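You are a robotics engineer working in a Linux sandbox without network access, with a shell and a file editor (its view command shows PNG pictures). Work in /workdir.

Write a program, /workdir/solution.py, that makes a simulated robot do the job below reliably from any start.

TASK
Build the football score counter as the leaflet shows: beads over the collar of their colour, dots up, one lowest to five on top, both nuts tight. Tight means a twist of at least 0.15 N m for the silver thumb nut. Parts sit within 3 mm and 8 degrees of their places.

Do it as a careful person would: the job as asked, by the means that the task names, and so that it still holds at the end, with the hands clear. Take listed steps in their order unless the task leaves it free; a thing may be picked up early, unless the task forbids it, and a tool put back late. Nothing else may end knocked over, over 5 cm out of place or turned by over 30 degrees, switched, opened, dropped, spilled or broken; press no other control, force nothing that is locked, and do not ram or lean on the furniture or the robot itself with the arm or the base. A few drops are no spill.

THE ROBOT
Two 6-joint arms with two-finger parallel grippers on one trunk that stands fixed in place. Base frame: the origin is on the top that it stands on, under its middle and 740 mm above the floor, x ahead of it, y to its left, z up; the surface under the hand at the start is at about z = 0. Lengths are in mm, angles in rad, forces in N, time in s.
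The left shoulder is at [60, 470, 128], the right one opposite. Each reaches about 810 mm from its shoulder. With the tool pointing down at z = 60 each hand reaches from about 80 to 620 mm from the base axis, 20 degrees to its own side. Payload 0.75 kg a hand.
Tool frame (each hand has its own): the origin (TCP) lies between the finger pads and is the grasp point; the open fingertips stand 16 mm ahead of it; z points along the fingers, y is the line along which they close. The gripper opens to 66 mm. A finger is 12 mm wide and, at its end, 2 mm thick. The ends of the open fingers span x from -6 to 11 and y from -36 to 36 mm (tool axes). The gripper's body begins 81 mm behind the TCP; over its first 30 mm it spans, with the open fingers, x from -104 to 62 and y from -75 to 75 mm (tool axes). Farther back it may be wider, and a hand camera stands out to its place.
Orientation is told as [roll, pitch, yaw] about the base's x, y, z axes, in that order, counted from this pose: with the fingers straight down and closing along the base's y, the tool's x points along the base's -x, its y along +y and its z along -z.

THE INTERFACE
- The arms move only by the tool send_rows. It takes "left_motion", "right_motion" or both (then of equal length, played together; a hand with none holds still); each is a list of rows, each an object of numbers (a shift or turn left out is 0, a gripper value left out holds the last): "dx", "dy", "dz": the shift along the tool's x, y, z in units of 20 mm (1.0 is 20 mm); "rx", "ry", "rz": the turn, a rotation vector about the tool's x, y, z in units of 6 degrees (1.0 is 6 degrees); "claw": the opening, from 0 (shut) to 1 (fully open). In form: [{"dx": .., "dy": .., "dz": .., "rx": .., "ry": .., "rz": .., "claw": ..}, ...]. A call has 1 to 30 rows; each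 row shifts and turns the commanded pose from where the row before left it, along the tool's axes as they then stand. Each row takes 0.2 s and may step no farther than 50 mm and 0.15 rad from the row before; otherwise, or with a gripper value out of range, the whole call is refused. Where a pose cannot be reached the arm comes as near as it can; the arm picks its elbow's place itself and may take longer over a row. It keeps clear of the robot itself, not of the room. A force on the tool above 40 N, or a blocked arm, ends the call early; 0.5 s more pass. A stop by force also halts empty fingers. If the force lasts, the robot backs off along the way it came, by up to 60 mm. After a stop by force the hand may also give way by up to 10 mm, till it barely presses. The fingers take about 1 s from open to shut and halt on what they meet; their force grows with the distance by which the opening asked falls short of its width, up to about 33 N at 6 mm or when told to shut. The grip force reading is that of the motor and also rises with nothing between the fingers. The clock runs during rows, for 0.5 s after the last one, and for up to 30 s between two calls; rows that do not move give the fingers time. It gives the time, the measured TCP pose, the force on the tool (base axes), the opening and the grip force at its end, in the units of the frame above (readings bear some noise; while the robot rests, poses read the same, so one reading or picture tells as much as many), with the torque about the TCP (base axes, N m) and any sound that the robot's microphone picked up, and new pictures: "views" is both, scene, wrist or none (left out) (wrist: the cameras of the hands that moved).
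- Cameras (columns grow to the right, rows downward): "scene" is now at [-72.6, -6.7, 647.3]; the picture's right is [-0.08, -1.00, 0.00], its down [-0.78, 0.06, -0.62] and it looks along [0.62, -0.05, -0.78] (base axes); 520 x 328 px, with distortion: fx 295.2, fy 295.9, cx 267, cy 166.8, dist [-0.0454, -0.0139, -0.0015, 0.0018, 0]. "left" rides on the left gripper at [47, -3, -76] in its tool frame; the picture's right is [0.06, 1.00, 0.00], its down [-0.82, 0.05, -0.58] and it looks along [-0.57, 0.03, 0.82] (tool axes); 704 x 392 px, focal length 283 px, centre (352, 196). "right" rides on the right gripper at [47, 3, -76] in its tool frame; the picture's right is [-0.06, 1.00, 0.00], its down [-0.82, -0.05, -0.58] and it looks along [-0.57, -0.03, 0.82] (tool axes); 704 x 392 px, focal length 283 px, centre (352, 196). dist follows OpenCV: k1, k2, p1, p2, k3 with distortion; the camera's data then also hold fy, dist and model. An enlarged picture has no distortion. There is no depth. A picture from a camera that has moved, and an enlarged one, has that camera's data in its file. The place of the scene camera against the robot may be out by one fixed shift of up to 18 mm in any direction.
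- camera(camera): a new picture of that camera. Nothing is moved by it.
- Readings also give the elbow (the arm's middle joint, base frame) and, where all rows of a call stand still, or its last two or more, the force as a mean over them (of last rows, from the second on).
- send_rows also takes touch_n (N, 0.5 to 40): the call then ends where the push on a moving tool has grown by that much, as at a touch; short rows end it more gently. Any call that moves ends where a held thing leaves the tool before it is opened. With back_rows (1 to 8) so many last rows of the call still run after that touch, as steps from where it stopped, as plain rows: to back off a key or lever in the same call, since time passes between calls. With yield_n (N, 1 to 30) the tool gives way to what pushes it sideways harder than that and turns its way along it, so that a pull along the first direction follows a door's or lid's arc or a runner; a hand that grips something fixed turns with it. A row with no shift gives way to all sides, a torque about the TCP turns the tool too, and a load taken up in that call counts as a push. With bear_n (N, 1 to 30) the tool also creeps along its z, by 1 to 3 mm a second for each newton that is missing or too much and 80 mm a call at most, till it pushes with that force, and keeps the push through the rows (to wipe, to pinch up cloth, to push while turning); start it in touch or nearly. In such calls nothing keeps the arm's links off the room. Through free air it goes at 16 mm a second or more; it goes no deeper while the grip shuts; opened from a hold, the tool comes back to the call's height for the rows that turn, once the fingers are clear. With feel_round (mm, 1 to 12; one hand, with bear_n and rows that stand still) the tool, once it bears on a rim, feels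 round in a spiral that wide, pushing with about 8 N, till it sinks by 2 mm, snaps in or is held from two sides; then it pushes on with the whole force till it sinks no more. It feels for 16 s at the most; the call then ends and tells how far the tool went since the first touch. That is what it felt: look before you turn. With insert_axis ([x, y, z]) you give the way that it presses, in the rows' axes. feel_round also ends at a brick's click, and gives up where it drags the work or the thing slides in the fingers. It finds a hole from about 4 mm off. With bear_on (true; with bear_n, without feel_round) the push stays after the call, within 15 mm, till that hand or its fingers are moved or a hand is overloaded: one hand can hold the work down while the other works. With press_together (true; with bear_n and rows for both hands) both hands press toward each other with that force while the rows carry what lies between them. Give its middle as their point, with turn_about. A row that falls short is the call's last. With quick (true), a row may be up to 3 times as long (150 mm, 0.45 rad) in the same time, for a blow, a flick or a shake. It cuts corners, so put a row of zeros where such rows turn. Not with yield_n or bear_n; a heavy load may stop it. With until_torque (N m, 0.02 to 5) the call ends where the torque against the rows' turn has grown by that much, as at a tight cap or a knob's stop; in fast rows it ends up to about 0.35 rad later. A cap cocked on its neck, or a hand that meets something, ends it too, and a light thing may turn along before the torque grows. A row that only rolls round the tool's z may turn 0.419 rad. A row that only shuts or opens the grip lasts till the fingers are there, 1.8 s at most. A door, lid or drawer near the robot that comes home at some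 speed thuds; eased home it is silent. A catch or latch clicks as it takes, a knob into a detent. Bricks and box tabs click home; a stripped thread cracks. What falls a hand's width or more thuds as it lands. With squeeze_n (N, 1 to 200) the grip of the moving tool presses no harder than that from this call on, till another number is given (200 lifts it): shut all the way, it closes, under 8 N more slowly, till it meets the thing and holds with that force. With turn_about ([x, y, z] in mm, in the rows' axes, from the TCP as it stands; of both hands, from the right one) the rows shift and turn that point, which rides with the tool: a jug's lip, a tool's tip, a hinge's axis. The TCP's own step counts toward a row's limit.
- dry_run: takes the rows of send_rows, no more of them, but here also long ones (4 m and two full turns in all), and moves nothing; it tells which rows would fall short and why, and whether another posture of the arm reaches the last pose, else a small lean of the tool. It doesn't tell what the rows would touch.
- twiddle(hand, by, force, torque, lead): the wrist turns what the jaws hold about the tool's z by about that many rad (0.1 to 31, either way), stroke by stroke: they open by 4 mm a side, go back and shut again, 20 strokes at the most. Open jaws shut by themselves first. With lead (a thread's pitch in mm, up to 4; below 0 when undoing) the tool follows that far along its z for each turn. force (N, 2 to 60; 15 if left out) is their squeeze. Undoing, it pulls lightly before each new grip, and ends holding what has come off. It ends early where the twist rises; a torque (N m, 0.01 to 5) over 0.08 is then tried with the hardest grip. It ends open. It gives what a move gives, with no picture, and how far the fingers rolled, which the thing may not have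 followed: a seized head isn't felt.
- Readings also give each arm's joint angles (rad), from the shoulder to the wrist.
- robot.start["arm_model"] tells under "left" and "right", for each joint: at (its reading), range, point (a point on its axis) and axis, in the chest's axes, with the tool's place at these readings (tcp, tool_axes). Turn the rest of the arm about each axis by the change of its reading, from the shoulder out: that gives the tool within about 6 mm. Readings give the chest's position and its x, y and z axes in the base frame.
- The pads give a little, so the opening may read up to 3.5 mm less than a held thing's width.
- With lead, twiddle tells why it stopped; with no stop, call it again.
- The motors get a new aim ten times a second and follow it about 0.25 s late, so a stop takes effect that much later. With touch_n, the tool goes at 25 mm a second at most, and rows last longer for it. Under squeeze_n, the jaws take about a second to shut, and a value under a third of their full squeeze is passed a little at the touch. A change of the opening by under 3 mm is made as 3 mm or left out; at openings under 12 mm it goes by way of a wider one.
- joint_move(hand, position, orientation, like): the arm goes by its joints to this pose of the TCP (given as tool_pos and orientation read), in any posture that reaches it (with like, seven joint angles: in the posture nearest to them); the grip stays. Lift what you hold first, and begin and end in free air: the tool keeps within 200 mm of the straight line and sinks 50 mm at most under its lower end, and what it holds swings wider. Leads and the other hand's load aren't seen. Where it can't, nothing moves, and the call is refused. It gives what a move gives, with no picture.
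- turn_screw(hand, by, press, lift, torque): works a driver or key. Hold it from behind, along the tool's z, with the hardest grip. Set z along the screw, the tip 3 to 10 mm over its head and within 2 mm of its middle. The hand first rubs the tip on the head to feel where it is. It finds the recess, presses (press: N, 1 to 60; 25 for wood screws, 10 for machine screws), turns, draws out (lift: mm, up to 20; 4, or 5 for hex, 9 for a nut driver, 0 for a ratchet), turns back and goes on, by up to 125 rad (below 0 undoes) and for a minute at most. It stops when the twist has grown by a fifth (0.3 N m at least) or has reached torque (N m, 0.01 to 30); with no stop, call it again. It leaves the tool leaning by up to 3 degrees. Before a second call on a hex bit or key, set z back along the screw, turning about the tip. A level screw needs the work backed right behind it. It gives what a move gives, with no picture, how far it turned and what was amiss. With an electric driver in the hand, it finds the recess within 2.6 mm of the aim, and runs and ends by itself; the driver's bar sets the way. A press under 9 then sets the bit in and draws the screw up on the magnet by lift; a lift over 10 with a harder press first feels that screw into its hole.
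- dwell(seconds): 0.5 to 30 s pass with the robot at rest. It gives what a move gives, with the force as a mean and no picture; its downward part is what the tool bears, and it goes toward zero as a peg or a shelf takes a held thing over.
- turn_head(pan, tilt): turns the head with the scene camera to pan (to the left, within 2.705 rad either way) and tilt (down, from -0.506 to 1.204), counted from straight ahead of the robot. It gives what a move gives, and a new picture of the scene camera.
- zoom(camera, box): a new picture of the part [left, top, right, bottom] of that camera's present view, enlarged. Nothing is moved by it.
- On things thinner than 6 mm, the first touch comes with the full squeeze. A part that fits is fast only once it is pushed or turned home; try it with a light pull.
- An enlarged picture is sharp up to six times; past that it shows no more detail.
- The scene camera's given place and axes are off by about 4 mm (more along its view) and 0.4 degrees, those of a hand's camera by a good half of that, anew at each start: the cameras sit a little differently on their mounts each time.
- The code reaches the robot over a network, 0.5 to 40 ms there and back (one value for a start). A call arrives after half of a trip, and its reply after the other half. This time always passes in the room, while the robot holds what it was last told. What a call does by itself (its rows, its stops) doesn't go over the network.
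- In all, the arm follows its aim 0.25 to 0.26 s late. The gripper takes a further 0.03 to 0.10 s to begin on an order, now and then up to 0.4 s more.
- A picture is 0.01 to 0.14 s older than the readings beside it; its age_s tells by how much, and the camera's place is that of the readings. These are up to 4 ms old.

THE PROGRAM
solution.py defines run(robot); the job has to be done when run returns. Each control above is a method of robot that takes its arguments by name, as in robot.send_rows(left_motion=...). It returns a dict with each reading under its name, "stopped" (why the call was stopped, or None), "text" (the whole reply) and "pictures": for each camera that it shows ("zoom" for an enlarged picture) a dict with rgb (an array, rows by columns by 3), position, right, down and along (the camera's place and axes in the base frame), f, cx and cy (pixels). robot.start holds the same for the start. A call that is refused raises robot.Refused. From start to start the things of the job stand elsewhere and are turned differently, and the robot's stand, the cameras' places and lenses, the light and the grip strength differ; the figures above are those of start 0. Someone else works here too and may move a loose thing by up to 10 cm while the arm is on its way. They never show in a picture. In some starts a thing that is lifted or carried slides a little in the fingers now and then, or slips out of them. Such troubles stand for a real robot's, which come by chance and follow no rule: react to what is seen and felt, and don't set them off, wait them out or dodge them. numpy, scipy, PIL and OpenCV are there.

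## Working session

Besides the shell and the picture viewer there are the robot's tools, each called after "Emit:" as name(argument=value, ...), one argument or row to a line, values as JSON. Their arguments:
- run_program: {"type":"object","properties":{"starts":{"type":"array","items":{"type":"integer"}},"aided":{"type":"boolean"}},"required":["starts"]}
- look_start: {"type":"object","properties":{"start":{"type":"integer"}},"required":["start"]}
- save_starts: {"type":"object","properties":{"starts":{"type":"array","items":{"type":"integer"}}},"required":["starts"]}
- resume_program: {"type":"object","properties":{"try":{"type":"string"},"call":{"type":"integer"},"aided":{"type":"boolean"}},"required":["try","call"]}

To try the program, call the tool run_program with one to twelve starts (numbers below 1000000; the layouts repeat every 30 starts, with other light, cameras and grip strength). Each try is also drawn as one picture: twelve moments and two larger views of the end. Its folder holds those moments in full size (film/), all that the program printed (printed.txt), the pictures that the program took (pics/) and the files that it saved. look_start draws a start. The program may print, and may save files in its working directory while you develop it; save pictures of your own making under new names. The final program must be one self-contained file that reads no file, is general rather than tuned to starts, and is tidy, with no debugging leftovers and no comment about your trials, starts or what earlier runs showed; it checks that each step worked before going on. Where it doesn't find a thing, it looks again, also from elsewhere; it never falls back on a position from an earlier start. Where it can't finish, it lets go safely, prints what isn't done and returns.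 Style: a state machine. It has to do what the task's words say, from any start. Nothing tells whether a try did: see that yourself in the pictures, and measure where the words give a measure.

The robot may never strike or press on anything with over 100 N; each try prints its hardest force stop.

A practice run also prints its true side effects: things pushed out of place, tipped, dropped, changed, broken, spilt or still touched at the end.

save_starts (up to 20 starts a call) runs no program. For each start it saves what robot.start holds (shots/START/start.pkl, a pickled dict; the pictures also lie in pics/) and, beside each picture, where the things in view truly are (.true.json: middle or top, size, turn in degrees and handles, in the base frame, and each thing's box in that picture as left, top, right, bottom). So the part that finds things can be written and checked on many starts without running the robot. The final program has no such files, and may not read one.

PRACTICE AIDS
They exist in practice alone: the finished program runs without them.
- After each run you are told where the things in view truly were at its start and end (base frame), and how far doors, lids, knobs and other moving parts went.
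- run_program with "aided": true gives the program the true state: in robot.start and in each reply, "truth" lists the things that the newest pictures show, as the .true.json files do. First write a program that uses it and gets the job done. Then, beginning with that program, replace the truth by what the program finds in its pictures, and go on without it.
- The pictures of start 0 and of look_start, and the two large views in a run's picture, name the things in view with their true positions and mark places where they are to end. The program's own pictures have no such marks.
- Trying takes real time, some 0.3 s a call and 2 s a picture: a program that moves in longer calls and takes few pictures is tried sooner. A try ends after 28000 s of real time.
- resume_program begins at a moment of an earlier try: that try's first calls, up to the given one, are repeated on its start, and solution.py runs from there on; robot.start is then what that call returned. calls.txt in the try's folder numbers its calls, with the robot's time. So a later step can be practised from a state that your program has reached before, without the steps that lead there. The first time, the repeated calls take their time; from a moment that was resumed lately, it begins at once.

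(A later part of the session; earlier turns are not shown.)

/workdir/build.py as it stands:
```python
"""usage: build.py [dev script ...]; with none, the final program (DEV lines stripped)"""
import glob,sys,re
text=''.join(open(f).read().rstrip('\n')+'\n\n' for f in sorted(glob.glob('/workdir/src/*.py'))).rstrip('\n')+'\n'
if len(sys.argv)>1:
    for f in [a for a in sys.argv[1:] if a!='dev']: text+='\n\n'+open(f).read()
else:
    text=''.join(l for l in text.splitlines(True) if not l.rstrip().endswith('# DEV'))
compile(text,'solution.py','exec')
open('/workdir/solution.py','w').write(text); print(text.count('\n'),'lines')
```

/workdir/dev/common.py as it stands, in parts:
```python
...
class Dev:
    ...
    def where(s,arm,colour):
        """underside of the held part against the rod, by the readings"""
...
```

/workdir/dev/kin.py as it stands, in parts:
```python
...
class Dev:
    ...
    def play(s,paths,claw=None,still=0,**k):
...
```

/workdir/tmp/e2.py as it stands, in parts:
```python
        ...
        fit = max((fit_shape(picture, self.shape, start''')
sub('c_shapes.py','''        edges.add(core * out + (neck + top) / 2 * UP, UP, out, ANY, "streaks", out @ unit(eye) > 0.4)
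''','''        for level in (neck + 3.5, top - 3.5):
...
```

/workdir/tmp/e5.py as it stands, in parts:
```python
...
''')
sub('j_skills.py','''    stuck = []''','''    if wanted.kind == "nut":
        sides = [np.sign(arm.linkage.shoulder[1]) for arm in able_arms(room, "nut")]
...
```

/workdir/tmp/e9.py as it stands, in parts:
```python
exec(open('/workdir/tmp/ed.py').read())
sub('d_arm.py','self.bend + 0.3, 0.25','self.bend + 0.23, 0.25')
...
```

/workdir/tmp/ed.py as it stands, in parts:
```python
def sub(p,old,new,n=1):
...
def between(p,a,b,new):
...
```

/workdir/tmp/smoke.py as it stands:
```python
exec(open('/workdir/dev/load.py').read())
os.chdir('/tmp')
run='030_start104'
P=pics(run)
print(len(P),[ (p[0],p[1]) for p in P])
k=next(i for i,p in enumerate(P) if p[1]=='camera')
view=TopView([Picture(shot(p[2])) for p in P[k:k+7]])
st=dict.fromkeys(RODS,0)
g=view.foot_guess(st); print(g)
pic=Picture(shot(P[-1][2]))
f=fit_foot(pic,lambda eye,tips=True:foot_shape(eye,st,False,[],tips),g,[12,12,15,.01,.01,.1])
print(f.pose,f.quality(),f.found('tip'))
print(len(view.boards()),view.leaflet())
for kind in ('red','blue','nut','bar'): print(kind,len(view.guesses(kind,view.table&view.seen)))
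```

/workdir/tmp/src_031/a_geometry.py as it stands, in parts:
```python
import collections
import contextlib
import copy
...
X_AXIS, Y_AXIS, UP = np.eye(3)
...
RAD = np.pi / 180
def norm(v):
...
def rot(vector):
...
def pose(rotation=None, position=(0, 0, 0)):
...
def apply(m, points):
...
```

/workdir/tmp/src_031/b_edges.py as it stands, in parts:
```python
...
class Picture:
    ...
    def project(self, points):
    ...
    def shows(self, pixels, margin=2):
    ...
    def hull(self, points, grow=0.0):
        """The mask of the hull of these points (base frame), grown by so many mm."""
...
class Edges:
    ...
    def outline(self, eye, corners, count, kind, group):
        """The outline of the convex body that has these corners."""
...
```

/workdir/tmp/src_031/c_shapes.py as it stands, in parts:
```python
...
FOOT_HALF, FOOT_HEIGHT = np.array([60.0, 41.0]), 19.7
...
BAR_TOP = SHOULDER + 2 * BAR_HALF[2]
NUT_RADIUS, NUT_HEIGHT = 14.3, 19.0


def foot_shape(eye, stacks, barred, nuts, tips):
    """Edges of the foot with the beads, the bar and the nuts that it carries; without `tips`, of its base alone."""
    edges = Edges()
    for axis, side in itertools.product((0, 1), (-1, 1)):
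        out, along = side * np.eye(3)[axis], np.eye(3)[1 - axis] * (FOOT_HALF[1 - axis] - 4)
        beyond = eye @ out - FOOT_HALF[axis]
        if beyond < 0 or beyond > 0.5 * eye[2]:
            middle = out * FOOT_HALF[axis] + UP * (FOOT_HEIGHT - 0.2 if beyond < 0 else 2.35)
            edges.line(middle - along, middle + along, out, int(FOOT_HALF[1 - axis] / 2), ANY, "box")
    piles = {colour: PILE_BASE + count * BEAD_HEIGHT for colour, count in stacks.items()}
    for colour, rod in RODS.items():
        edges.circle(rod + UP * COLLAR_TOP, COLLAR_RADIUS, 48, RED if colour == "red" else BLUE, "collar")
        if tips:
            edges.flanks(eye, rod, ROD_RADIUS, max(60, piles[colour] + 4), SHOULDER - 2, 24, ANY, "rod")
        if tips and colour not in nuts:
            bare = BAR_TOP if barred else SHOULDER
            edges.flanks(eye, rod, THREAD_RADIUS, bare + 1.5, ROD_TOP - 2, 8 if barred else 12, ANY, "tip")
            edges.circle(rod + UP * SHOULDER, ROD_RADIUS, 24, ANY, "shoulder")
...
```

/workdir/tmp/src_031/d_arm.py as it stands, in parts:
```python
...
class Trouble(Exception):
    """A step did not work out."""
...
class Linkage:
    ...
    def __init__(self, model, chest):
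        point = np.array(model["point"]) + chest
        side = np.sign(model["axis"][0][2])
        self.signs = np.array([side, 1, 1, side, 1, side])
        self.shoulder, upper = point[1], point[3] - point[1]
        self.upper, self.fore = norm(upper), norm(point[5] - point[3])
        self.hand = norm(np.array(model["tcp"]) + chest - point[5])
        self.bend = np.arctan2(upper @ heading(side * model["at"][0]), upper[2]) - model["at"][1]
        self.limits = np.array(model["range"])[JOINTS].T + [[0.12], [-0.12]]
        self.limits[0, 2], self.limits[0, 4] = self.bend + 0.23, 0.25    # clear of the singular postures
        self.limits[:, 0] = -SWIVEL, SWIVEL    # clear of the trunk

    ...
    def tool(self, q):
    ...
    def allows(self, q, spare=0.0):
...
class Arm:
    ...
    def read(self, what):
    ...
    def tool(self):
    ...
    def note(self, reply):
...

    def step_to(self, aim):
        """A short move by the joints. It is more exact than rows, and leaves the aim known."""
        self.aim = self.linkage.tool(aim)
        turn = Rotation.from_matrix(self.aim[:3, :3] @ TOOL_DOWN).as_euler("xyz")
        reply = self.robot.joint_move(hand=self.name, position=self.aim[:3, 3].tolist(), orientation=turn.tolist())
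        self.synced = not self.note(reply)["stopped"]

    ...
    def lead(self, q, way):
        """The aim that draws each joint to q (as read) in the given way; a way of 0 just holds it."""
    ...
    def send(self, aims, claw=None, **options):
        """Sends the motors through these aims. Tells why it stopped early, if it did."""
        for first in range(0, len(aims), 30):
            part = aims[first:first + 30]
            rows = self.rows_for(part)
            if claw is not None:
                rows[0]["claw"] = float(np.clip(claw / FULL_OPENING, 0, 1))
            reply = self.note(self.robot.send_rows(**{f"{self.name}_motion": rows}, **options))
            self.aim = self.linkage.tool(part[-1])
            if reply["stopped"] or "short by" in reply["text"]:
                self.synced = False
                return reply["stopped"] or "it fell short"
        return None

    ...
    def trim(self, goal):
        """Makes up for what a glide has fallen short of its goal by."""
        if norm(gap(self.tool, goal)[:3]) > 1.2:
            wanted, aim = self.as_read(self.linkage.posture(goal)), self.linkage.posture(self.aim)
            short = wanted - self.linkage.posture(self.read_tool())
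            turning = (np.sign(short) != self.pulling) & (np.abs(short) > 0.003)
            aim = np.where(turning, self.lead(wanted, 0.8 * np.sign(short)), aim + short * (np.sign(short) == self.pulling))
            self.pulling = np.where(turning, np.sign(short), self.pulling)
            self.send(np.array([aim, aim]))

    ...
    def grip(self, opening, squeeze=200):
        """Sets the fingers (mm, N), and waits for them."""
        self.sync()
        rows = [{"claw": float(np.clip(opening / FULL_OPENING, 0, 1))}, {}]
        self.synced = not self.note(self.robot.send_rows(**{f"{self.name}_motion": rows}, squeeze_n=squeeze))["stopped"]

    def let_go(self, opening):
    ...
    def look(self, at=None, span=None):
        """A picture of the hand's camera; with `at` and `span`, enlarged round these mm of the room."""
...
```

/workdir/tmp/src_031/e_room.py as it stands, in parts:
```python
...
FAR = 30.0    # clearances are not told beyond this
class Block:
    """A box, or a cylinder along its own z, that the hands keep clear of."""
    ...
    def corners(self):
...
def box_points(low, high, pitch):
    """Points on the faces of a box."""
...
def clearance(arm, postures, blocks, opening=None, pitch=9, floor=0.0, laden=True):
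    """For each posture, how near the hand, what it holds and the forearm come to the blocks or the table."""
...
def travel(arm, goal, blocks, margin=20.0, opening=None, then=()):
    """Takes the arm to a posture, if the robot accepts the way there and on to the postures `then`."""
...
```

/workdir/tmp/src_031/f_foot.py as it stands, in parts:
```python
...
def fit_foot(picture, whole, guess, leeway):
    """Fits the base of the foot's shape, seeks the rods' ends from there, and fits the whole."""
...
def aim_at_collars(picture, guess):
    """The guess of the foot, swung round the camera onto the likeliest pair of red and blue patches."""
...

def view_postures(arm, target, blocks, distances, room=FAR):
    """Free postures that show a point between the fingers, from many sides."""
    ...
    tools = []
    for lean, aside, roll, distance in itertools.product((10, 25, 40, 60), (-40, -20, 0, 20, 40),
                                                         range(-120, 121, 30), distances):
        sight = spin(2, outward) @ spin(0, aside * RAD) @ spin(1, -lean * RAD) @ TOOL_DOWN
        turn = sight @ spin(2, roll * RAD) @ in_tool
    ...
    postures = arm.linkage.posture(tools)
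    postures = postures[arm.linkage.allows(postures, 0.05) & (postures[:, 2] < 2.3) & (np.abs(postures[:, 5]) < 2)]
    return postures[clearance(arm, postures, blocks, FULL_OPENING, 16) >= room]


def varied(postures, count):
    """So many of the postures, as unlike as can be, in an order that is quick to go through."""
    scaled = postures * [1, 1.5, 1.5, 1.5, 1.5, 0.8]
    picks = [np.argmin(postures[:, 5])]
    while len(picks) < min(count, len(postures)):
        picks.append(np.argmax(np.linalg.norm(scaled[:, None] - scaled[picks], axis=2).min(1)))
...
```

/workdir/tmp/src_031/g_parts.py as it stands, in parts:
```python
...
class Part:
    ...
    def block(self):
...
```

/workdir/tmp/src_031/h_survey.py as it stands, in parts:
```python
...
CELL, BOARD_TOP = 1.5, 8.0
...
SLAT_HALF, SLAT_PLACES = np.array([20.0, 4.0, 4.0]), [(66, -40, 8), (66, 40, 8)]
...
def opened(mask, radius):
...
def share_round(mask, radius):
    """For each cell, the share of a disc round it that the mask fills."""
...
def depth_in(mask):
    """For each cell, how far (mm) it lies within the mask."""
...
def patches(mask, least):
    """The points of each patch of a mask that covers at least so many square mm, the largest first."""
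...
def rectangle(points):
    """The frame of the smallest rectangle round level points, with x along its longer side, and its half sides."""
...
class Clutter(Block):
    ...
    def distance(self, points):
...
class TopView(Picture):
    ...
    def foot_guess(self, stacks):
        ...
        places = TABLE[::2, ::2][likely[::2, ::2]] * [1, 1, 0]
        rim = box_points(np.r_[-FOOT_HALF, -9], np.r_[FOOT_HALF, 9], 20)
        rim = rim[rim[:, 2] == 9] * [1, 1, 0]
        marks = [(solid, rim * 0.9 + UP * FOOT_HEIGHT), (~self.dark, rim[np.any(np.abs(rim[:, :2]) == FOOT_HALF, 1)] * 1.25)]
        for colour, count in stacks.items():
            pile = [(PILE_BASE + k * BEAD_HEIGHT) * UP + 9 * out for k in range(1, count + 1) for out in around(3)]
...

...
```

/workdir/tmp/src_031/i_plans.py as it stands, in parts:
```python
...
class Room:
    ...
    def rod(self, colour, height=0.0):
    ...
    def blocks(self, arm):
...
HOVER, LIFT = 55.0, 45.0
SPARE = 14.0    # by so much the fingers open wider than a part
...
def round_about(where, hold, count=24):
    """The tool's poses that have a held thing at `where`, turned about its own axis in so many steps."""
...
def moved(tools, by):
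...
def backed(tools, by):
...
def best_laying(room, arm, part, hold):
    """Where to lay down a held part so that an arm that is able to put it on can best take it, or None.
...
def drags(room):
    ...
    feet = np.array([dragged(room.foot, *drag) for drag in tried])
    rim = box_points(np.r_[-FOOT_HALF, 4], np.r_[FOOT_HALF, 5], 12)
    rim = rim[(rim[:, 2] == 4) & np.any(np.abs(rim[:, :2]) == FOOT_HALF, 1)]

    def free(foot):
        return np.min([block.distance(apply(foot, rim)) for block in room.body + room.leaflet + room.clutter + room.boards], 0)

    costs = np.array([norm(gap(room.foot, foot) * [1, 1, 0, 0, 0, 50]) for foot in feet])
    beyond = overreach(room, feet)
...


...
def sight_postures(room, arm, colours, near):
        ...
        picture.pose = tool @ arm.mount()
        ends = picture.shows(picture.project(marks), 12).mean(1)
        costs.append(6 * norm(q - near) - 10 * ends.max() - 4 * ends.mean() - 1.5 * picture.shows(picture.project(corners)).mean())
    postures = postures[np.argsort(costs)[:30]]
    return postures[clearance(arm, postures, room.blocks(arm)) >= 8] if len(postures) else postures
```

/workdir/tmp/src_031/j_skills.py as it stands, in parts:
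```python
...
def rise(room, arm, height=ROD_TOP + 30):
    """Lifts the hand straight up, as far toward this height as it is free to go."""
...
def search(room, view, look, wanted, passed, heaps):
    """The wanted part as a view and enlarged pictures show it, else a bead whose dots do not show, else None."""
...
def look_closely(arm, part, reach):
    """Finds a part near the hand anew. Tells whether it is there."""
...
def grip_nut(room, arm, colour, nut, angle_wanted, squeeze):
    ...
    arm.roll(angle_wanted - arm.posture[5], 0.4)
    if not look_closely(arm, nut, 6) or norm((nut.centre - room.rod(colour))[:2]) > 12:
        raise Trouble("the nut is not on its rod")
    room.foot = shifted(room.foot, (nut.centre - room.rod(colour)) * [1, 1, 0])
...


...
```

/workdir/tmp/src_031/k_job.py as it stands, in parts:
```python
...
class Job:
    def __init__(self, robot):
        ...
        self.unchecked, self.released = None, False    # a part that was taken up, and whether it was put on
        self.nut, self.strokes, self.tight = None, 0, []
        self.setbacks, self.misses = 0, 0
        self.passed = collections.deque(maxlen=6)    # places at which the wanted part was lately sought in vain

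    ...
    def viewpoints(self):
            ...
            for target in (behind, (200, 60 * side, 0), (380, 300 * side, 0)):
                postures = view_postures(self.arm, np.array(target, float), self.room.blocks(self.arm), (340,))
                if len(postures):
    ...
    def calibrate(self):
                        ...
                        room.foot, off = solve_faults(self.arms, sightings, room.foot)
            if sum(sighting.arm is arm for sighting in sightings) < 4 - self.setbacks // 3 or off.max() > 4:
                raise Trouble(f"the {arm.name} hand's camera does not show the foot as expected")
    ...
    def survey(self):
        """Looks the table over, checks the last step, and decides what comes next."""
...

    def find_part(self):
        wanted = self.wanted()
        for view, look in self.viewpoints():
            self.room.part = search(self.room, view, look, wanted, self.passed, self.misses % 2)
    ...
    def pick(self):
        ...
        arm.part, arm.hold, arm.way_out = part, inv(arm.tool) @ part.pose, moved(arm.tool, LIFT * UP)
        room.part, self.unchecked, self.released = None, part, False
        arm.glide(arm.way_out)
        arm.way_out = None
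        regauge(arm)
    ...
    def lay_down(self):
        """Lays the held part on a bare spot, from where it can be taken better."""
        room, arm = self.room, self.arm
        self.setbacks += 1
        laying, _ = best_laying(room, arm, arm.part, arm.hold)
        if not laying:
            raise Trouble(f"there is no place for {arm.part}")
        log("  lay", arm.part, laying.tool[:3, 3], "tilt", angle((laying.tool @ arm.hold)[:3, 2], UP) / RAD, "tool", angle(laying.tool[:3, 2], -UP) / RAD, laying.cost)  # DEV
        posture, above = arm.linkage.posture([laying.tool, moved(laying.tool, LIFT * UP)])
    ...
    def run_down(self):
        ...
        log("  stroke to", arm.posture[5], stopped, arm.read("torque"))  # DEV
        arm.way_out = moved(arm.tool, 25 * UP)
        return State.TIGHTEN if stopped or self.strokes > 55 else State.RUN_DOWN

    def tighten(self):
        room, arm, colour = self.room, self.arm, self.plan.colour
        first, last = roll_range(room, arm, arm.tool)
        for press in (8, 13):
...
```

```bash
cd /workdir && time python tmp/t1.py && sed 's/\[1, 1, 0, 0, 0, 50\]/[1, 1, 0, 0, 0, 120]/' -i src/i_plans.py && python tmp/t1.py
```

```text
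0 over 13 False 2 foot [305.  29.] -93 t 0.0 0.8 (array([-12.62, -18.02]), array([ -8.98, -18.42,  -0.11]), 'right', 'blue', 98, 40, np.float64(5.1))
2 over 26 False 2 foot [302.   8.] -21 t 0.0 0.7 (array([-11.91,  44.43]), array([-13.91,  30.14,   0.45]), 'right', 'blue', 98, 40, np.float64(5.1))
8 over 4 True 2 foot [264.  27.] 120 t 0.0 0.7 (array([-11.31, -11.31]), array([-6.59, -9.08, -0.16]), 'right', 'red', 98, 40, np.float64(5.2))
9 over 35 False 2 foot [346. -32.] 95 t 0.0 0.9 (array([-47.13, -21.98]), array([-30.71, -15.69,   0.56]), 'left', 'blue', 98, 40, np.float64(5.1))
15 over 15 False 2 foot [337.  11.] -84 t 0.0 0.8 (array([-27.05,  -7.25]), array([-17.83,  -7.62,  -0.29]), 'right', 'blue', 98, 40, np.float64(4.9))
18 over 55 False 2 foot [356.   1.] 7 t 0.0 0.7 (array([-85.  ,  22.78]), array([-78.22,   6.68,   0.55]), 'left', 'blue', 98, 40, np.float64(4.9))
19 over 43 False 1 foot [161.  62.] 127 t 0.0 0.6 (array([79.21, 21.22]), array([53.08, 15.53, -0.86]), 'left', 'blue', 72, 60, np.float64(6.1))
20 over 29 False 2 foot [347.  11.] 31 t 0.0 0.7 (array([-63.76,   5.58]), array([-51.76,  -5.97,   0.53]), 'left', 'blue', 98, 40, np.float64(5.0))
21 over 23 False 2 foot [350. -48.] -164 t 0.0 0.7 (array([-24.04, -24.04]), array([-25.2 , -17.43,  -0.21]), 'left', 'red', 98, 40, np.float64(4.6))
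22 over 5 True 2 foot [328. -53.] -166 t 0.0 0.7 (array([ -6.76, -14.5 ]), array([ -7.55, -10.02,  -0.14]), 'left', 'red', 98, 40, np.float64(4.5))
23 over 43 False 1 foot [189.  46.] 7 t 0.0 0.9 (array([ 56.02, -15.01]), array([55.83, -9.33, -0.18]), 'left', 'blue', 98, 40, np.float64(5.5))
24 over 23 False 2 foot [327. -28.] 89 t 0.0 0.9 (array([-27.85,  19.5 ]), array([-19.2 ,  20.54,   0.27]), 'left', 'blue', 98, 40, np.float64(4.9))
26 over 1 True 2 foot [288. -22.] -96 t 0.0 0.8 (array([-14.5 ,   6.76]), array([-9.41,  6.63,  0.16]), 'left', 'red', 98, 40, np.float64(5.2))
0 over 13 False 2 foot [305.  29.] -93 t 0.0 0.8 (array([ -9.3 , -19.94]), array([ -6.74, -20.18,  -0.08]), 'right', 'blue', 98, 40, np.float64(5.0))
2 over 26 False 2 foot [302.   8.] -21 t 0.0 0.7 (array([-37.68,  26.38]), array([-39.09,  21.63,   0.16]), 'right', 'blue', 98, 40, np.float64(5.1))
8 over 4 True 2 foot [264.  27.] 120 t 0.0 0.7 (array([  1.39, -15.94]), array([  3.31, -14.92,  -0.07]), 'right', 'red', 98, 40, np.float64(5.2))
9 over 35 False 2 foot [346. -32.] 95 t 0.0 0.9 (array([-47.13, -21.98]), array([-30.71, -15.69,   0.56]), 'left', 'blue', 98, 40, np.float64(5.1))
15 over 15 False 2 foot [337.  11.] -84 t 0.0 0.8 (array([-27.05,  -7.25]), array([-17.83,  -7.62,  -0.29]), 'right', 'blue', 98, 40, np.float64(4.9))
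18 over 55 False 2 foot [356.   1.] 7 t 0.0 0.7 (array([-85.  ,  22.78]), array([-78.22,   6.68,   0.55]), 'left', 'blue', 98, 40, np.float64(4.9))
19 over 43 False 1 foot [161.  62.] 127 t 0.0 0.7 (array([81.69,  7.15]), array([71.  , -7.14,  0.57]), 'left', 'red', 98, 40, np.float64(6.2))
20 over 29 False 2 foot [347.  11.] 31 t 0.0 0.7 (array([-57.78,   5.06]), array([-47.4 ,  -5.54,   0.47]), 'left', 'blue', 98, 40, np.float64(5.0))
21 over 23 False 2 foot [350. -48.] -164 t 0.0 0.7 (array([-27.85, -19.5 ]), array([-28.8 , -15.01,  -0.14]), 'left', 'red', 98, 40, np.float64(4.6))
22 over 5 True 2 foot [328. -53.] -166 t 0.0 0.7 (array([-13.11,  -9.18]), array([-13.56,  -7.06,  -0.07]), 'left', 'red', 98, 40, np.float64(4.6))
23 over 43 False 1 foot [189.  46.] 7 t 0.0 0.9 (array([ 56.02, -15.01]), array([55.83, -9.33, -0.18]), 'left', 'blue', 98, 40, np.float64(5.5))
24 over 23 False 2 foot [327. -28.] 89 t 0.0 0.9 (array([-11.83,  25.38]), array([-8.11, 25.53,  0.12]), 'left', 'blue', 98, 40, np.float64(4.9))
26 over 1 True 2 foot [288. -22.] -96 t 0.0 0.8 (array([ 6.76, 14.5 ]), array([ 4.8 , 14.65,  0.06]), 'right', 'blue', 72, 60, np.float64(4.5))
real	0m10.692s
user	0m16.529s
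sys	0m1.135s
```

```bash
cd /workdir && sed 's/\[1, 1, 0, 0, 0, 120\]/[1, 1, 0, 0, 0, 95]/' -i src/i_plans.py && ls runs/031_start144 runs/031_start144/film && python -c "
from PIL import Image; print(Image.open('runs/031_start144/film.png').size)"
```

```text
runs/031_start144:
calls.txt
film
film.png
log.txt
pics
printed.txt
solution.py

runs/031_start144/film:
00_0s.png
01_36s.png
02_78s.png
03_128s.png
04_198s.png
05_271s.png
06_371s.png
07_461s.png
08_551s.png
09_675s.png
10_751s.png
11_876s.png
(1280, 1000)
```

View /workdir/runs/031_start144/film.png

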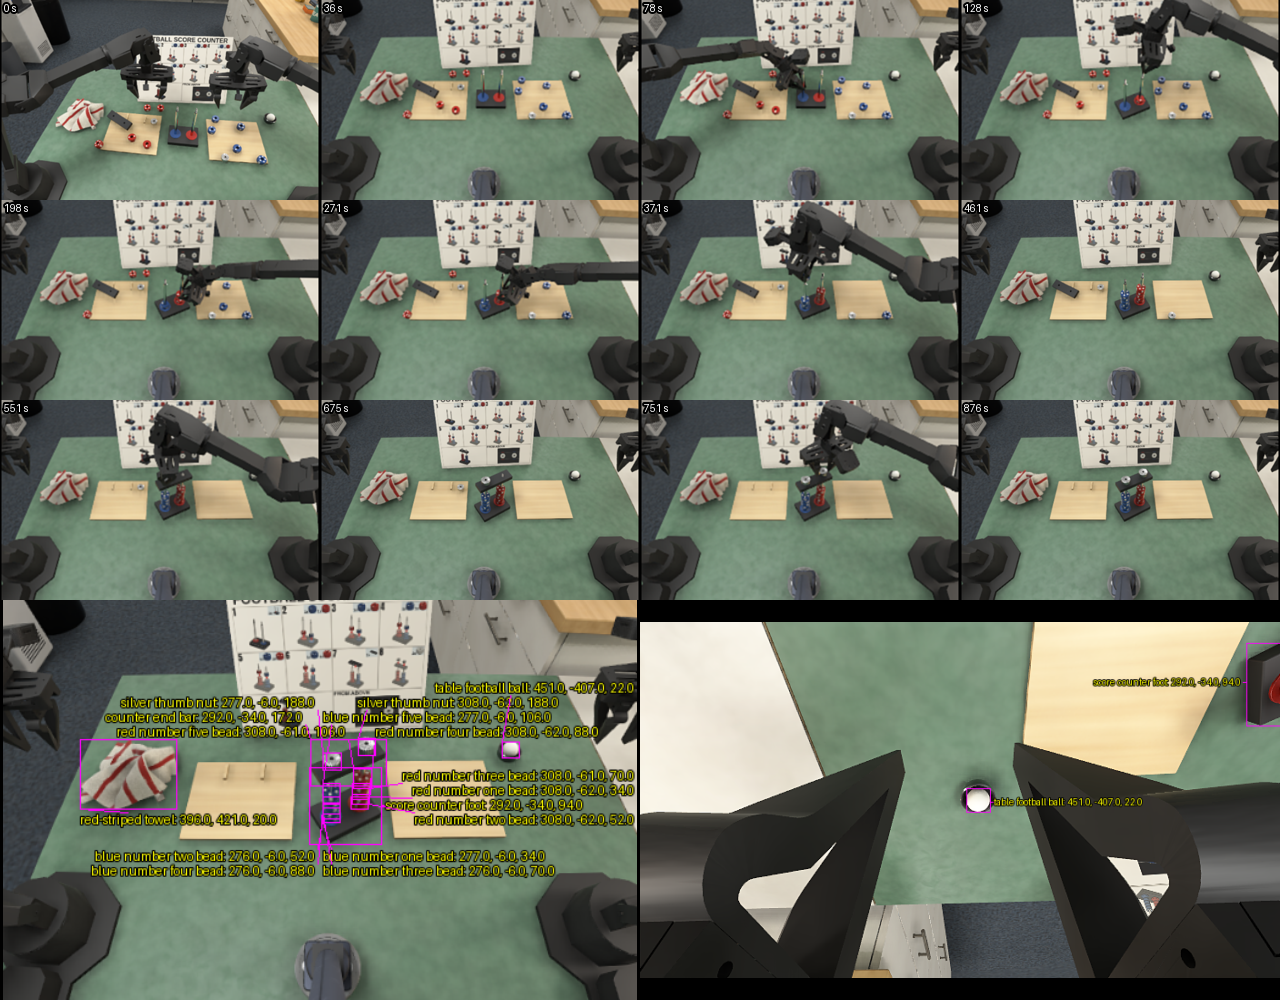

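```bash
cd /workdir && grep "TROUBLE.*left the tool\|TROUBLE.*not in the fingers\|TROUBLE.*not where it was seen" runs/02[789]_*/log.txt runs/031_*/log.txt | cut -c1-150; python build.py && python tmp/lint.py; awk 'length>120{print FILENAME": "FNR": "length}' solution.py | wc -l; for f in src/*.py; do awk -v f=$f 'length>120 && !/# DEV$/{print f":"FNR": "$0}' $f; done
```

```text
runs/027_start4/log.txt:TROUBLE 1639 PICK a thumb nut a thumb nut is not where it was seen
runs/028_start1/log.txt:TROUBLE 282 PICK the blue bead 3 the blue bead 3 is not where it was seen
runs/028_start34/log.txt:TROUBLE 245 PICK the red bead 3 the red bead 3 is not where it was seen
runs/028_start5/log.txt:TROUBLE 515 AIM the end bar the right arm was stopped on its way: stopped in row 7 (right hand): the held thing left the tool;
runs/029_start101/log.txt:TROUBLE 284 PICK the blue bead 3 the blue bead 3 is not where it was seen
runs/029_start110/log.txt:TROUBLE 314 PICK the blue bead 3 the blue bead 3 is not where it was seen
runs/029_start113/log.txt:TROUBLE 948 PICK a thumb nut a thumb nut is not where it was seen
runs/029_start113/log.txt:TROUBLE 976 PICK a thumb nut a thumb nut is not where it was seen
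runs/029_start99/log.txt:TROUBLE 154 PICK the blue bead 1 the blue bead 1 is not where it was seen
runs/031_start145/log.txt:TROUBLE 81 PICK the red bead 1 the red bead 1 is not in the fingers as it should be
runs/031_start149/log.txt:TROUBLE 505 AIM a thumb nut the left hand was stopped: stopped in row 5 (left hand): the held thing left the tool; the comma
2396 lines
unused local .Picture.behind grow
unused local .Edges.outline.genexpr lag
unused local .spread_poses base
unused local .Linkage.jacobian here
unused local .finger_points opening
unused local .finger_points thick
unused local .box_points pitch
unused local .arm_blocks tool
unused local .find_route inward
unused local .blobs least
unused local .blobs stats
unused local .blobs centres
unused local .aim_at_collars least
unused local .solve_faults.misses faults
unused local .solve_faults.misses where
unused local .turns_near turn
unused local .turns_near cone
unused local .patches least
unused local .patches labels
unused local .Room.things arm
unused local .Room.take_in taken
unused local .next_rods room
unused local .able_arms holds
unused local .overreach rod
unused local .drags.free foot
unused local .best_shift holds
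unused local .sight_postures tip
unused local .sight_postures side
unused local .next_bead_shows nearest
unused local .twist_home press
unused local .Job.__init__ readings
unused local .Job.check seats
unused globals set()
unused attrs/methods {'thread', 'start_nut', 'run_down', 'give_up', 'survey', 'signs', 'tighten', 'shift_foot', 'calibrate', 'reach_nut', 'choose_grasp', 'look_around', 'pick', 'find_part'}
long lines 22 131
22
src/b_edges.py:70:         return functools.reduce(np.logical_or, [self.hull(block.corners(), grow) for block in blocks], self.hidden & False)
src/d_arm.py:234:             aim = np.where(turning, self.lead(wanted, 0.8 * np.sign(short)), aim + short * (np.sign(short) == self.pulling))
src/d_arm.py:242:         reply = self.note(self.robot.send_rows(**{f"{self.name}_motion": [{"rz": by / count / (6 * RAD)}] * count}, **options))
src/h_survey.py:117:         marks = [(solid, rim * 0.9 + UP * FOOT_HEIGHT), (~self.dark, rim[np.any(np.abs(rim[:, :2]) == FOOT_HALF, 1)] * 1.25)]
src/h_survey.py:131:         frames = [rectangle(points) for points in patches(opened(self.wood, 9), 12000) if abs(points[:, 1].mean()) < 520]
src/h_survey.py:141:             blocks += [Block(ends[np.argmax(scores)] @ pose(None, place), SLAT_HALF + [2, 2, 4]) for place in SLAT_PLACES]
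src/h_survey.py:162:             frames = [rectangle(points) for mask in (self.dark, plain) for points in patches(opened(mask & free, 9), 1500)]
src/h_survey.py:167:             score = (inner - 0.3 * share_round(self.dark & free, 12)) / share_round(free, 12).clip(0.6) - (4 * outer - inner) / 3
src/i_plans.py:63:         self.bare = {level: depth_in(~opened(~mask, 3) & ~taken) for mask, level in ((view.cloth, 0.0), (view.wood, BOARD_TOP))}
src/i_plans.py:136:     postures = arm.linkage.posture(np.stack([backed(tools, by) for by in (0, 12, 30, HOVER)] + [moved(tools, lift * UP)], 1))
src/i_plans.py:156:         costs = np.repeat(np.abs(places) @ [1.5, 0.5], len(tools) // len(places)) + 6 * np.abs(tools[:, 2, 1]) + 0.1 * abs(lean)
src/i_plans.py:177:     free = (clearance(arm, postures, room.body + room.leaflet, opening, 16, laden=False) > 12) & arm.linkage.allows(postures)
src/i_plans.py:340:         return np.min([block.distance(apply(foot, rim)) for block in room.body + room.leaflet + room.clutter + room.boards], 0)
src/i_plans.py:362:             tools = np.concatenate([round_about(pose(None, room.rod(colour, z)), hold) for z in heights for hold in holds])
src/i_plans.py:377:     tools = [moved(pose(rot(lean * RAD * side), tip) @ pose(None, -tip) @ start, -back * ahead + aside * side + rise * UP)
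src/i_plans.py:378:              for lean in (-20, 0, 20) for back in (0, 15, 30, 45, 65) for aside in (-45, -25, 0, 25, 45) for rise in (12, 30, 55)]
src/i_plans.py:391:         costs.append(6 * norm(q - near) - 10 * ends.max() - 4 * ends.mean() - 1.5 * picture.shows(picture.project(corners)).mean())
src/k_job.py:39:         print(f"Not done ({why}): {', '.join(left)}." if left else "The score counter is built and both nuts are tight.")
src/k_job.py:111:             for posture in varied(view_postures(arm, room.foot[:3, 3] + 70 * UP, blocks, (260 + 12 * (self.setbacks % 3),)), 5):
src/k_job.py:115:                     fit = fit_foot(picture, room.foot_shape, aim_at_collars(picture, room.foot), [20, 20, 20, 0.05, 0.05, 0.1])
src/k_job.py:123:         fit = fit_foot(self.head.look(first[:3, 3] + 85 * UP, 230), room.foot_shape, first, [12, 12, 3, 0.01, 0.01, 0.1])
src/k_job.py:211:         travel(arm, arm.linkage.posture(backed(tool, HOVER)), room.blocks(arm), opening=part.width + SPARE, then=[posture])
```

```bash
cd /workdir && python - <<'E'
exec(open('tmp/ed.py').read())
sub('a_geometry.py','import collections\n','''"""Builds the football score counter: five beads on each rod, the end bar, and two tight thumb nuts.

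The job is a state machine (see Job). It first finds the foot and calibrates arms and cameras on it.
Each round then surveys the table, checks the last step, finds the part that the leaflet asks for next,
picks it up, measures it in the fingers and puts it on. A part that cannot be put on as it is held is
laid down and taken anew. A step that does not work out raises Trouble, which leads to a new survey.

Lengths are in mm, angles in rad, and poses are 4 x 4 matrices in the base frame unless said otherwise.
"""
import collections
''')
sub('b_edges.py','''        return functools.reduce(np.logical_or, [self.hull(block.corners(), grow) for block in blocks], self.hidden & False)
''','''        hulls = [self.hull(block.corners(), grow) for block in blocks]
        return functools.reduce(np.logical_or, hulls, np.zeros_like(self.hidden))
''')
sub('d_arm.py','''        self.signs = np.array([side, 1, 1, side, 1, side])
''','')
sub('d_arm.py','''            turning = (np.sign(short) != self.pulling) & (np.abs(short) > 0.003)
            aim = np.where(turning, self.lead(wanted, 0.8 * np.sign(short)), aim + short * (np.sign(short) == self.pulling))
            self.pulling = np.where(turning, np.sign(short), self.pulling)
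''','''            way = np.sign(short)
            turning = (way != self.pulling) & (np.abs(short) > 0.003)
            aim = np.where(turning, self.lead(wanted, 0.8 * way), aim + short * (way == self.pulling))
            self.pulling = np.where(turning, way, self.pulling)
''')
sub('d_arm.py','''        reply = self.note(self.robot.send_rows(**{f"{self.name}_motion": [{"rz": by / count / (6 * RAD)}] * count}, **options))
''','''        reply = self.play([{"rz": by / count / (6 * RAD)}] * count, **options)
''')
sub('d_arm.py','''            reply = self.note(self.robot.send_rows(**{f"{self.name}_motion": rows}, **options))
''','''            reply = self.play(rows, **options)
''')
sub('d_arm.py','''        self.synced = not self.note(self.robot.send_rows(**{f"{self.name}_motion": rows}, squeeze_n=squeeze))["stopped"]
''','''        self.synced = not self.play(rows, squeeze_n=squeeze)["stopped"]
''')
sub('d_arm.py','''    def step_to(self, aim):
''','''    def play(self, rows, **options):
        return self.note(self.robot.send_rows(**{f"{self.name}_motion": rows}, **options))

    def step_to(self, aim):
''')
sub('c_shapes.py','''NUT_RADIUS, NUT_HEIGHT = 14.3, 19.0

''','''NUT_RADIUS, NUT_HEIGHT = 14.3, 19.0


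def foot_rim(pitch):
    """Points round the foot's outline on the table, about `pitch` apart."""
    grid = np.array(list(itertools.product(*[np.linspace(-h, h, int(2 * h / pitch) + 2) for h in FOOT_HALF], [0])))
    return grid[np.any(np.isclose(np.abs(grid[:, :2]), FOOT_HALF), 1)]

''')
sub('h_survey.py','''        rim = box_points(np.r_[-FOOT_HALF, -9], np.r_[FOOT_HALF, 9], 20)
        rim = rim[rim[:, 2] == 9] * [1, 1, 0]
        marks = [(solid, rim * 0.9 + UP * FOOT_HEIGHT), (~self.dark, rim[np.any(np.abs(rim[:, :2]) == FOOT_HALF, 1)] * 1.25)]
''','''        top = box_points(np.r_[-0.9 * FOOT_HALF, 0], np.r_[0.9 * FOOT_HALF, FOOT_HEIGHT], 17.9)
        marks = [(solid, top[top[:, 2] == FOOT_HEIGHT]), (~self.dark, 1.25 * foot_rim(20))]
''')
sub('h_survey.py','''        frames = [rectangle(points) for points in patches(opened(self.wood, 9), 12000) if abs(points[:, 1].mean()) < 520]
''','''        frames = [rectangle(points) for points in patches(opened(self.wood, 9), 12000)
                  if abs(points[:, 1].mean()) < 520]
''')
sub('h_survey.py','''            blocks += [Block(ends[np.argmax(scores)] @ pose(None, place), SLAT_HALF + [2, 2, 4]) for place in SLAT_PLACES]
''','''            end = ends[np.argmax(scores)]
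            blocks += [Block(end @ pose(None, place), SLAT_HALF + [2, 2, 4]) for place in SLAT_PLACES]
''')
sub('h_survey.py','''            frames = [rectangle(points) for mask in (self.dark, plain) for points in patches(opened(mask & free, 9), 1500)]
''','''            frames = [rectangle(points) for mask in (self.dark, plain)
                      for points in patches(opened(mask & free, 9), 1500)]
''')
sub('h_survey.py','''            score = (inner - 0.3 * share_round(self.dark & free, 12)) / share_round(free, 12).clip(0.6) - (4 * outer - inner) / 3
''','''            score = (inner - 0.3 * share_round(self.dark & free, 12)) / share_round(free, 12).clip(0.6)
            score -= (4 * outer - inner) / 3
''')
sub('i_plans.py','''        self.bare = {level: depth_in(~opened(~mask, 3) & ~taken) for mask, level in ((view.cloth, 0.0), (view.wood, BOARD_TOP))}
''','''        self.bare = {level: depth_in(~opened(~mask, 3) & ~taken)
                     for mask, level in ((view.cloth, 0.0), (view.wood, BOARD_TOP))}
''')
sub('i_plans.py','''    postures = arm.linkage.posture(np.stack([backed(tools, by) for by in (0, 12, 30, HOVER)] + [moved(tools, lift * UP)], 1))
''','''    way = [backed(tools, by) for by in (0, 12, 30, HOVER)] + [moved(tools, lift * UP)]
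    postures = arm.linkage.posture(np.stack(way, 1))
''')
sub('i_plans.py','''        costs = np.repeat(np.abs(places) @ [1.5, 0.5], len(tools) // len(places)) + 6 * np.abs(tools[:, 2, 1]) + 0.1 * abs(lean)
''','''        costs = np.repeat(np.abs(places) @ [1.5, 0.5], len(tools) // len(places))
        costs += 6 * np.abs(tools[:, 2, 1]) + 0.1 * abs(lean)
''')
sub('i_plans.py','''    free = (clearance(arm, postures, room.body + room.leaflet, opening, 16, laden=False) > 12) & arm.linkage.allows(postures)
''','''    free = clearance(arm, postures, room.body + room.leaflet, opening, 16, laden=False) > 12
    free &= arm.linkage.allows(postures)
''')
sub('i_plans.py','''    rim = box_points(np.r_[-FOOT_HALF, 4], np.r_[FOOT_HALF, 5], 12)
    rim = rim[(rim[:, 2] == 4) & np.any(np.abs(rim[:, :2]) == FOOT_HALF, 1)]

    def free(foot):
        return np.min([block.distance(apply(foot, rim)) for block in room.body + room.leaflet + room.clutter + room.boards], 0)
''','''    rim, blocks = foot_rim(12) + 4 * UP, room.body + room.leaflet + room.clutter + room.boards

    def free(foot):
        return np.min([block.distance(apply(foot, rim)) for block in blocks], 0)
''')
sub('i_plans.py','''            tools = np.concatenate([round_about(pose(None, room.rod(colour, z)), hold) for z in heights for hold in holds])
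''','''            tools = np.concatenate([round_about(pose(None, room.rod(colour, z)), hold)
                                    for z in heights for hold in holds])
''')
sub('i_plans.py','''    tools = [moved(pose(rot(lean * RAD * side), tip) @ pose(None, -tip) @ start, -back * ahead + aside * side + rise * UP)
             for lean in (-20, 0, 20) for back in (0, 15, 30, 45, 65) for aside in (-45, -25, 0, 25, 45) for rise in (12, 30, 55)]
    postures = arm.linkage.posture(tools)
''','''    leant = [pose(rot(lean * RAD * side), tip) @ pose(None, -tip) @ start for lean in (-20, 0, 20)]
    shifts = np.array(list(itertools.product((0, 15, 30, 45, 65), (-45, -25, 0, 25, 45), (12, 30, 55))))
    postures = arm.linkage.posture([moved(tool, shift) for tool in leant for shift in shifts @ [-ahead, side, UP]])
''')
sub('i_plans.py','''        ends = picture.shows(picture.project(marks), 12).mean(1)
        costs.append(6 * norm(q - near) - 10 * ends.max() - 4 * ends.mean() - 1.5 * picture.shows(picture.project(corners)).mean())
''','''        ends, base = picture.shows(picture.project(marks), 12).mean(1), picture.shows(picture.project(corners)).mean()
        costs.append(6 * norm(q - near) - 10 * ends.max() - 4 * ends.mean() - 1.5 * base)
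''')
sub('k_job.py','''        print(f"Not done ({why}): {', '.join(left)}." if left else "The score counter is built and both nuts are tight.")
''','''        print(f"Not done ({why}): {', '.join(left)}." if left else "The counter is built and both nuts are tight.")
''')
sub('k_job.py','''            for posture in varied(view_postures(arm, room.foot[:3, 3] + 70 * UP, blocks, (260 + 12 * (self.setbacks % 3),)), 5):
''','''            distance = 260 + 12 * (self.setbacks % 3)
            for posture in varied(view_postures(arm, room.foot[:3, 3] + 70 * UP, blocks, distance), 5):
''')
sub('k_job.py','''                    fit = fit_foot(picture, room.foot_shape, aim_at_collars(picture, room.foot), [20, 20, 20, 0.05, 0.05, 0.1])
''','''                    guess = aim_at_collars(picture, room.foot)
                    fit = fit_foot(picture, room.foot_shape, guess, [20, 20, 20, 0.05, 0.05, 0.1])
''')
sub('k_job.py','< 4 - self.setbacks // 3 or','< max(4 - self.setbacks // 3, 1) or')
sub('k_job.py','''        fit = fit_foot(self.head.look(first[:3, 3] + 85 * UP, 230), room.foot_shape, first, [12, 12, 3, 0.01, 0.01, 0.1])
''','''        picture = self.head.look(first[:3, 3] + 85 * UP, 230)
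        fit = fit_foot(picture, room.foot_shape, first, [12, 12, 3, 0.01, 0.01, 0.1])
''')
sub('k_job.py','''        travel(arm, arm.linkage.posture(backed(tool, HOVER)), room.blocks(arm), opening=part.width + SPARE, then=[posture])
''','''        hover = arm.linkage.posture(backed(tool, HOVER))
        travel(arm, hover, room.blocks(arm), opening=part.width + SPARE, then=[posture])
''')
sub('k_job.py','self.room.blocks(self.arm), (340,))','self.room.blocks(self.arm), 340)')
sub('f_foot.py','def view_postures(arm, target, blocks, distances, room=FAR):','def view_postures(arm, target, blocks, distance):')
sub('f_foot.py','''    for lean, aside, roll, distance in itertools.product((10, 25, 40, 60), (-40, -20, 0, 20, 40),
                                                         range(-120, 121, 30), distances):
''','''    for lean, aside, roll in itertools.product((10, 25, 40, 60), (-40, -20, 0, 20, 40), range(-120, 121, 30)):
''')
sub('f_foot.py','FULL_OPENING, 16) >= room]','FULL_OPENING, 16) >= FAR]')
sub('f_foot.py','''    scaled = postures * [1, 1.5, 1.5, 1.5, 1.5, 0.8]
    picks = [np.argmin(postures[:, 5])]
''','''    scaled = postures * [1, 1.5, 1.5, 1.5, 1.5, 0.8]
    picks = list(np.argsort(postures[:, 5])[:1])
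''')
sub('j_skills.py','''    if not look_closely(arm, nut, 6) or norm((nut.centre - room.rod(colour))[:2]) > 12:
''','''    arm.way_out = moved(arm.tool, 25 * UP)
    found = look_closely(arm, nut, 6) or look_closely(arm, nut, 14)
    if not found or norm((nut.centre - room.rod(colour))[:2]) > 12:
''')
E
cat > tmp/t20.py <<'E'
exec(open('/workdir/dev/load.py').read())
rim = box_points(np.r_[-FOOT_HALF, -9], np.r_[FOOT_HALF, 9], 20); rim = rim[rim[:, 2] == 9] * [1, 1, 0]
top = box_points(np.r_[-0.9 * FOOT_HALF, 0], np.r_[0.9 * FOOT_HALF, FOOT_HEIGHT], 17.9); top=top[top[:,2]==FOOT_HEIGHT]
print(len(rim),len(top),np.abs(rim*.9+UP*FOOT_HEIGHT-top).max())
r=rim[np.any(np.abs(rim[:, :2]) == FOOT_HALF, 1)]; print(len(r),np.abs(r-foot_rim(20)).max())
print(varied(np.zeros((0,6)),5).shape, varied(np.random.rand(3,6),5).shape)
E
python tmp/t20.py; python build.py; python tmp/lint.py | grep -v "unused local"; python tmp/smoke.py | tail -6
```

```text
48 48 7.105427357601002e-15
24 0.0
(0, 6) (3, 6)
2427 lines
unused globals set()
unused attrs/methods {'tighten', 'calibrate', 'start_nut', 'survey', 'choose_grasp', 'give_up', 'shift_foot', 'look_around', 'run_down', 'pick', 'reach_nut', 'find_part', 'thread'}
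long lines 0 120
 [  0.     0.     0.     1.  ]] 0.7923873551711731 (0.846400648570674, 100)
4 [<__main__.Block object at 0x7fef97e82060>]
red 9
blue 6
nut 9
bar 6
```

```bash
cd /workdir && python - <<'E'
exec(open('tmp/ed.py').read())
between('c_shapes.py','def foot_rim','def foot_shape','''def footprint(pitch):
    """Points about `pitch` apart on the table under the foot: all of them, and those on its outline."""
    grid = np.array(list(itertools.product(*[np.linspace(-h, h, int(2 * h / pitch) + 2) for h in FOOT_HALF], [0])))
    return grid, grid[np.any(np.isclose(np.abs(grid[:, :2]), FOOT_HALF), 1)]


''')
between('h_survey.py','        top = box_points(np.r_[-0.9','        for colour, count in stacks','''        inner, rim = footprint(20)
        marks = [(solid, 0.9 * inner + UP * FOOT_HEIGHT), (~self.dark, 1.25 * rim)]
''')
sub('i_plans.py','foot_rim(12) + 4 * UP','footprint(12)[1] + 4 * UP')
sub('k_job.py','''        self.nut, self.strokes, self.tight = None, 0, []
''','''        self.origin = None    # how to put that part back where it was taken
        self.nut, self.strokes, self.tight = None, 0, []
''')
sub('k_job.py','''        room.part, self.unchecked, self.released = None, part, False
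''','''        room.part, self.unchecked, self.released = None, part, False
        self.origin = self.plan._replace(tool=moved(arm.tool, 2 * UP))
''')
sub('k_job.py','''        """Lays the held part on a bare spot, from where it can be taken better."""''','''        """Lays the held part on a bare spot, from where it can be taken better, or else back where it was."""''')
sub('k_job.py','''        laying, _ = best_laying(room, arm, arm.part, arm.hold)
        if not laying:
            raise Trouble(f"there is no place for {arm.part}")
''','''        laying = best_laying(room, arm, arm.part, arm.hold)[0] or self.origin
''')
sub('k_job.py','''    def find_part(self):
''','''    def find_part(self):
        """Seeks the wanted part, from one viewpoint after another."""
''')
sub('k_job.py','''    def tighten(self):
''','''    def tighten(self):
        """Turns the nut with the full grip till the twist shows that it is tight."""
''')
E
cat > dev/drop.py <<'E'
import os, re
_K = int(re.search(r'start(\d+)', os.getcwd()).group(1)); _rng = np.random.default_rng(_K)
_todo = {('red', int(_rng.integers(1, 6))), ('blue', int(_rng.integers(1, 6))), ('bar', 0), ('nut', 0)}
_aim = Job.aim
def _drop_aim(self):
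    arm, part = self.arm, self.arm.part
    key = (part.kind, part.dots)
    if key in _todo:
        _todo.discard(key)
        rise(self.room, arm, _rng.uniform(110, 217))
        goal = moved(arm.tool, _rng.uniform(0, .8) * (self.room.foot[:3, 3] - arm.tool[:3, 3]) * [1, 1, 0])
        q = arm.linkage.posture(goal)
        if arm.linkage.allows(q) and clearance(arm, q, self.room.blocks(arm))[0] > 15:
            with contextlib.suppress(Trouble): travel(arm, q, self.room.blocks(arm))
        at = (arm.tool @ arm.hold)[:3, 3]
        arm.grip(part.width + 12)
        raise Trouble('DROPPED at %s' % at.round())
    return _aim(self)
Job.aim = _drop_aim
E
python build.py dev/drop.py && python tmp/lint.py | grep -v "unused local"; python tmp/smoke.py | tail -6; python tmp/t1.py | cut -c1-170
```

```text
2484 lines
unused globals set()
unused attrs/methods {'find_part', 'reach_nut', 'run_down', 'tighten', 'pick', 'thread', 'start_nut', 'look_around', 'calibrate', 'survey', 'choose_grasp', 'shift_foot', 'give_up'}
long lines 0 120
 [  0.     0.     0.     1.  ]] 0.7923873551711731 (0.846400648570674, 100)
4 [<__main__.Block object at 0x7ff15dcaa060>]
red 9
blue 6
nut 9
bar 6
0 over 13 False 2 foot [305.  29.] -93 t 0.0 0.8 (array([ -9.3 , -19.94]), array([ -6.74, -20.18,  -0.08]), 'right', 'blue', 98, 40, np.float64(5.0))
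2 over 26 False 2 foot [302.   8.] -21 t 0.0 0.7 (array([-22.94,  32.77]), array([-24.97,  23.78,   0.29]), 'right', 'blue', 98, 40, np.float64(5.0))
8 over 4 True 2 foot [264.  27.] 120 t 0.0 0.8 (array([ -1.39, -15.94]), array([  1.24, -14.58,  -0.09]), 'right', 'red', 98, 40, np.float64(5.2))
9 over 35 False 2 foot [346. -32.] 95 t 0.0 0.8 (array([-47.13, -21.98]), array([-30.71, -15.69,   0.56]), 'left', 'blue', 98, 40, np.float64(5.1))
15 over 15 False 2 foot [337.  11.] -84 t 0.0 0.8 (array([-27.05,  -7.25]), array([-17.83,  -7.62,  -0.29]), 'right', 'blue', 98, 40, np.float64(4.9))
18 over 55 False 2 foot [356.   1.] 7 t 0.0 0.7 (array([-85.  ,  22.78]), array([-78.22,   6.68,   0.55]), 'left', 'blue', 98, 40, np.float64(4.9))
19 over 43 False 1 foot [161.  62.] 127 t 0.0 0.6 (array([81.69,  7.15]), array([71.  , -7.14,  0.57]), 'left', 'red', 98, 40, np.float64(6.2))
20 over 29 False 2 foot [347.  11.] 31 t 0.0 0.7 (array([-57.78,   5.06]), array([-47.4 ,  -5.54,   0.47]), 'left', 'blue', 98, 40, np.float64(5.0))
21 over 23 False 2 foot [350. -48.] -164 t 0.0 0.7 (array([-24.04, -24.04]), array([-25.2 , -17.43,  -0.21]), 'left', 'red', 98, 40, np.float64(4.6))
22 over 5 True 2 foot [328. -53.] -166 t 0.0 0.6 (array([-11.31, -11.31]), array([-11.91,  -8.29,  -0.1 ]), 'left', 'red', 98, 40, np.float64(4.6))
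23 over 43 False 1 foot [189.  46.] 7 t 0.0 0.8 (array([ 56.02, -15.01]), array([55.83, -9.33, -0.18]), 'left', 'blue', 98, 40, np.float64(5.5))
24 over 23 False 2 foot [327. -28.] 89 t 0.0 0.8 (array([-16.06,  22.94]), array([-11.02,  23.25,   0.16]), 'left', 'blue', 98, 40, np.float64(4.9))
26 over 1 True 2 foot [288. -22.] -96 t 0.0 0.7 (array([-13.11,   9.18]), array([-8.46,  9.03,  0.15]), 'left', 'red', 98, 40, np.float64(5.2))
```

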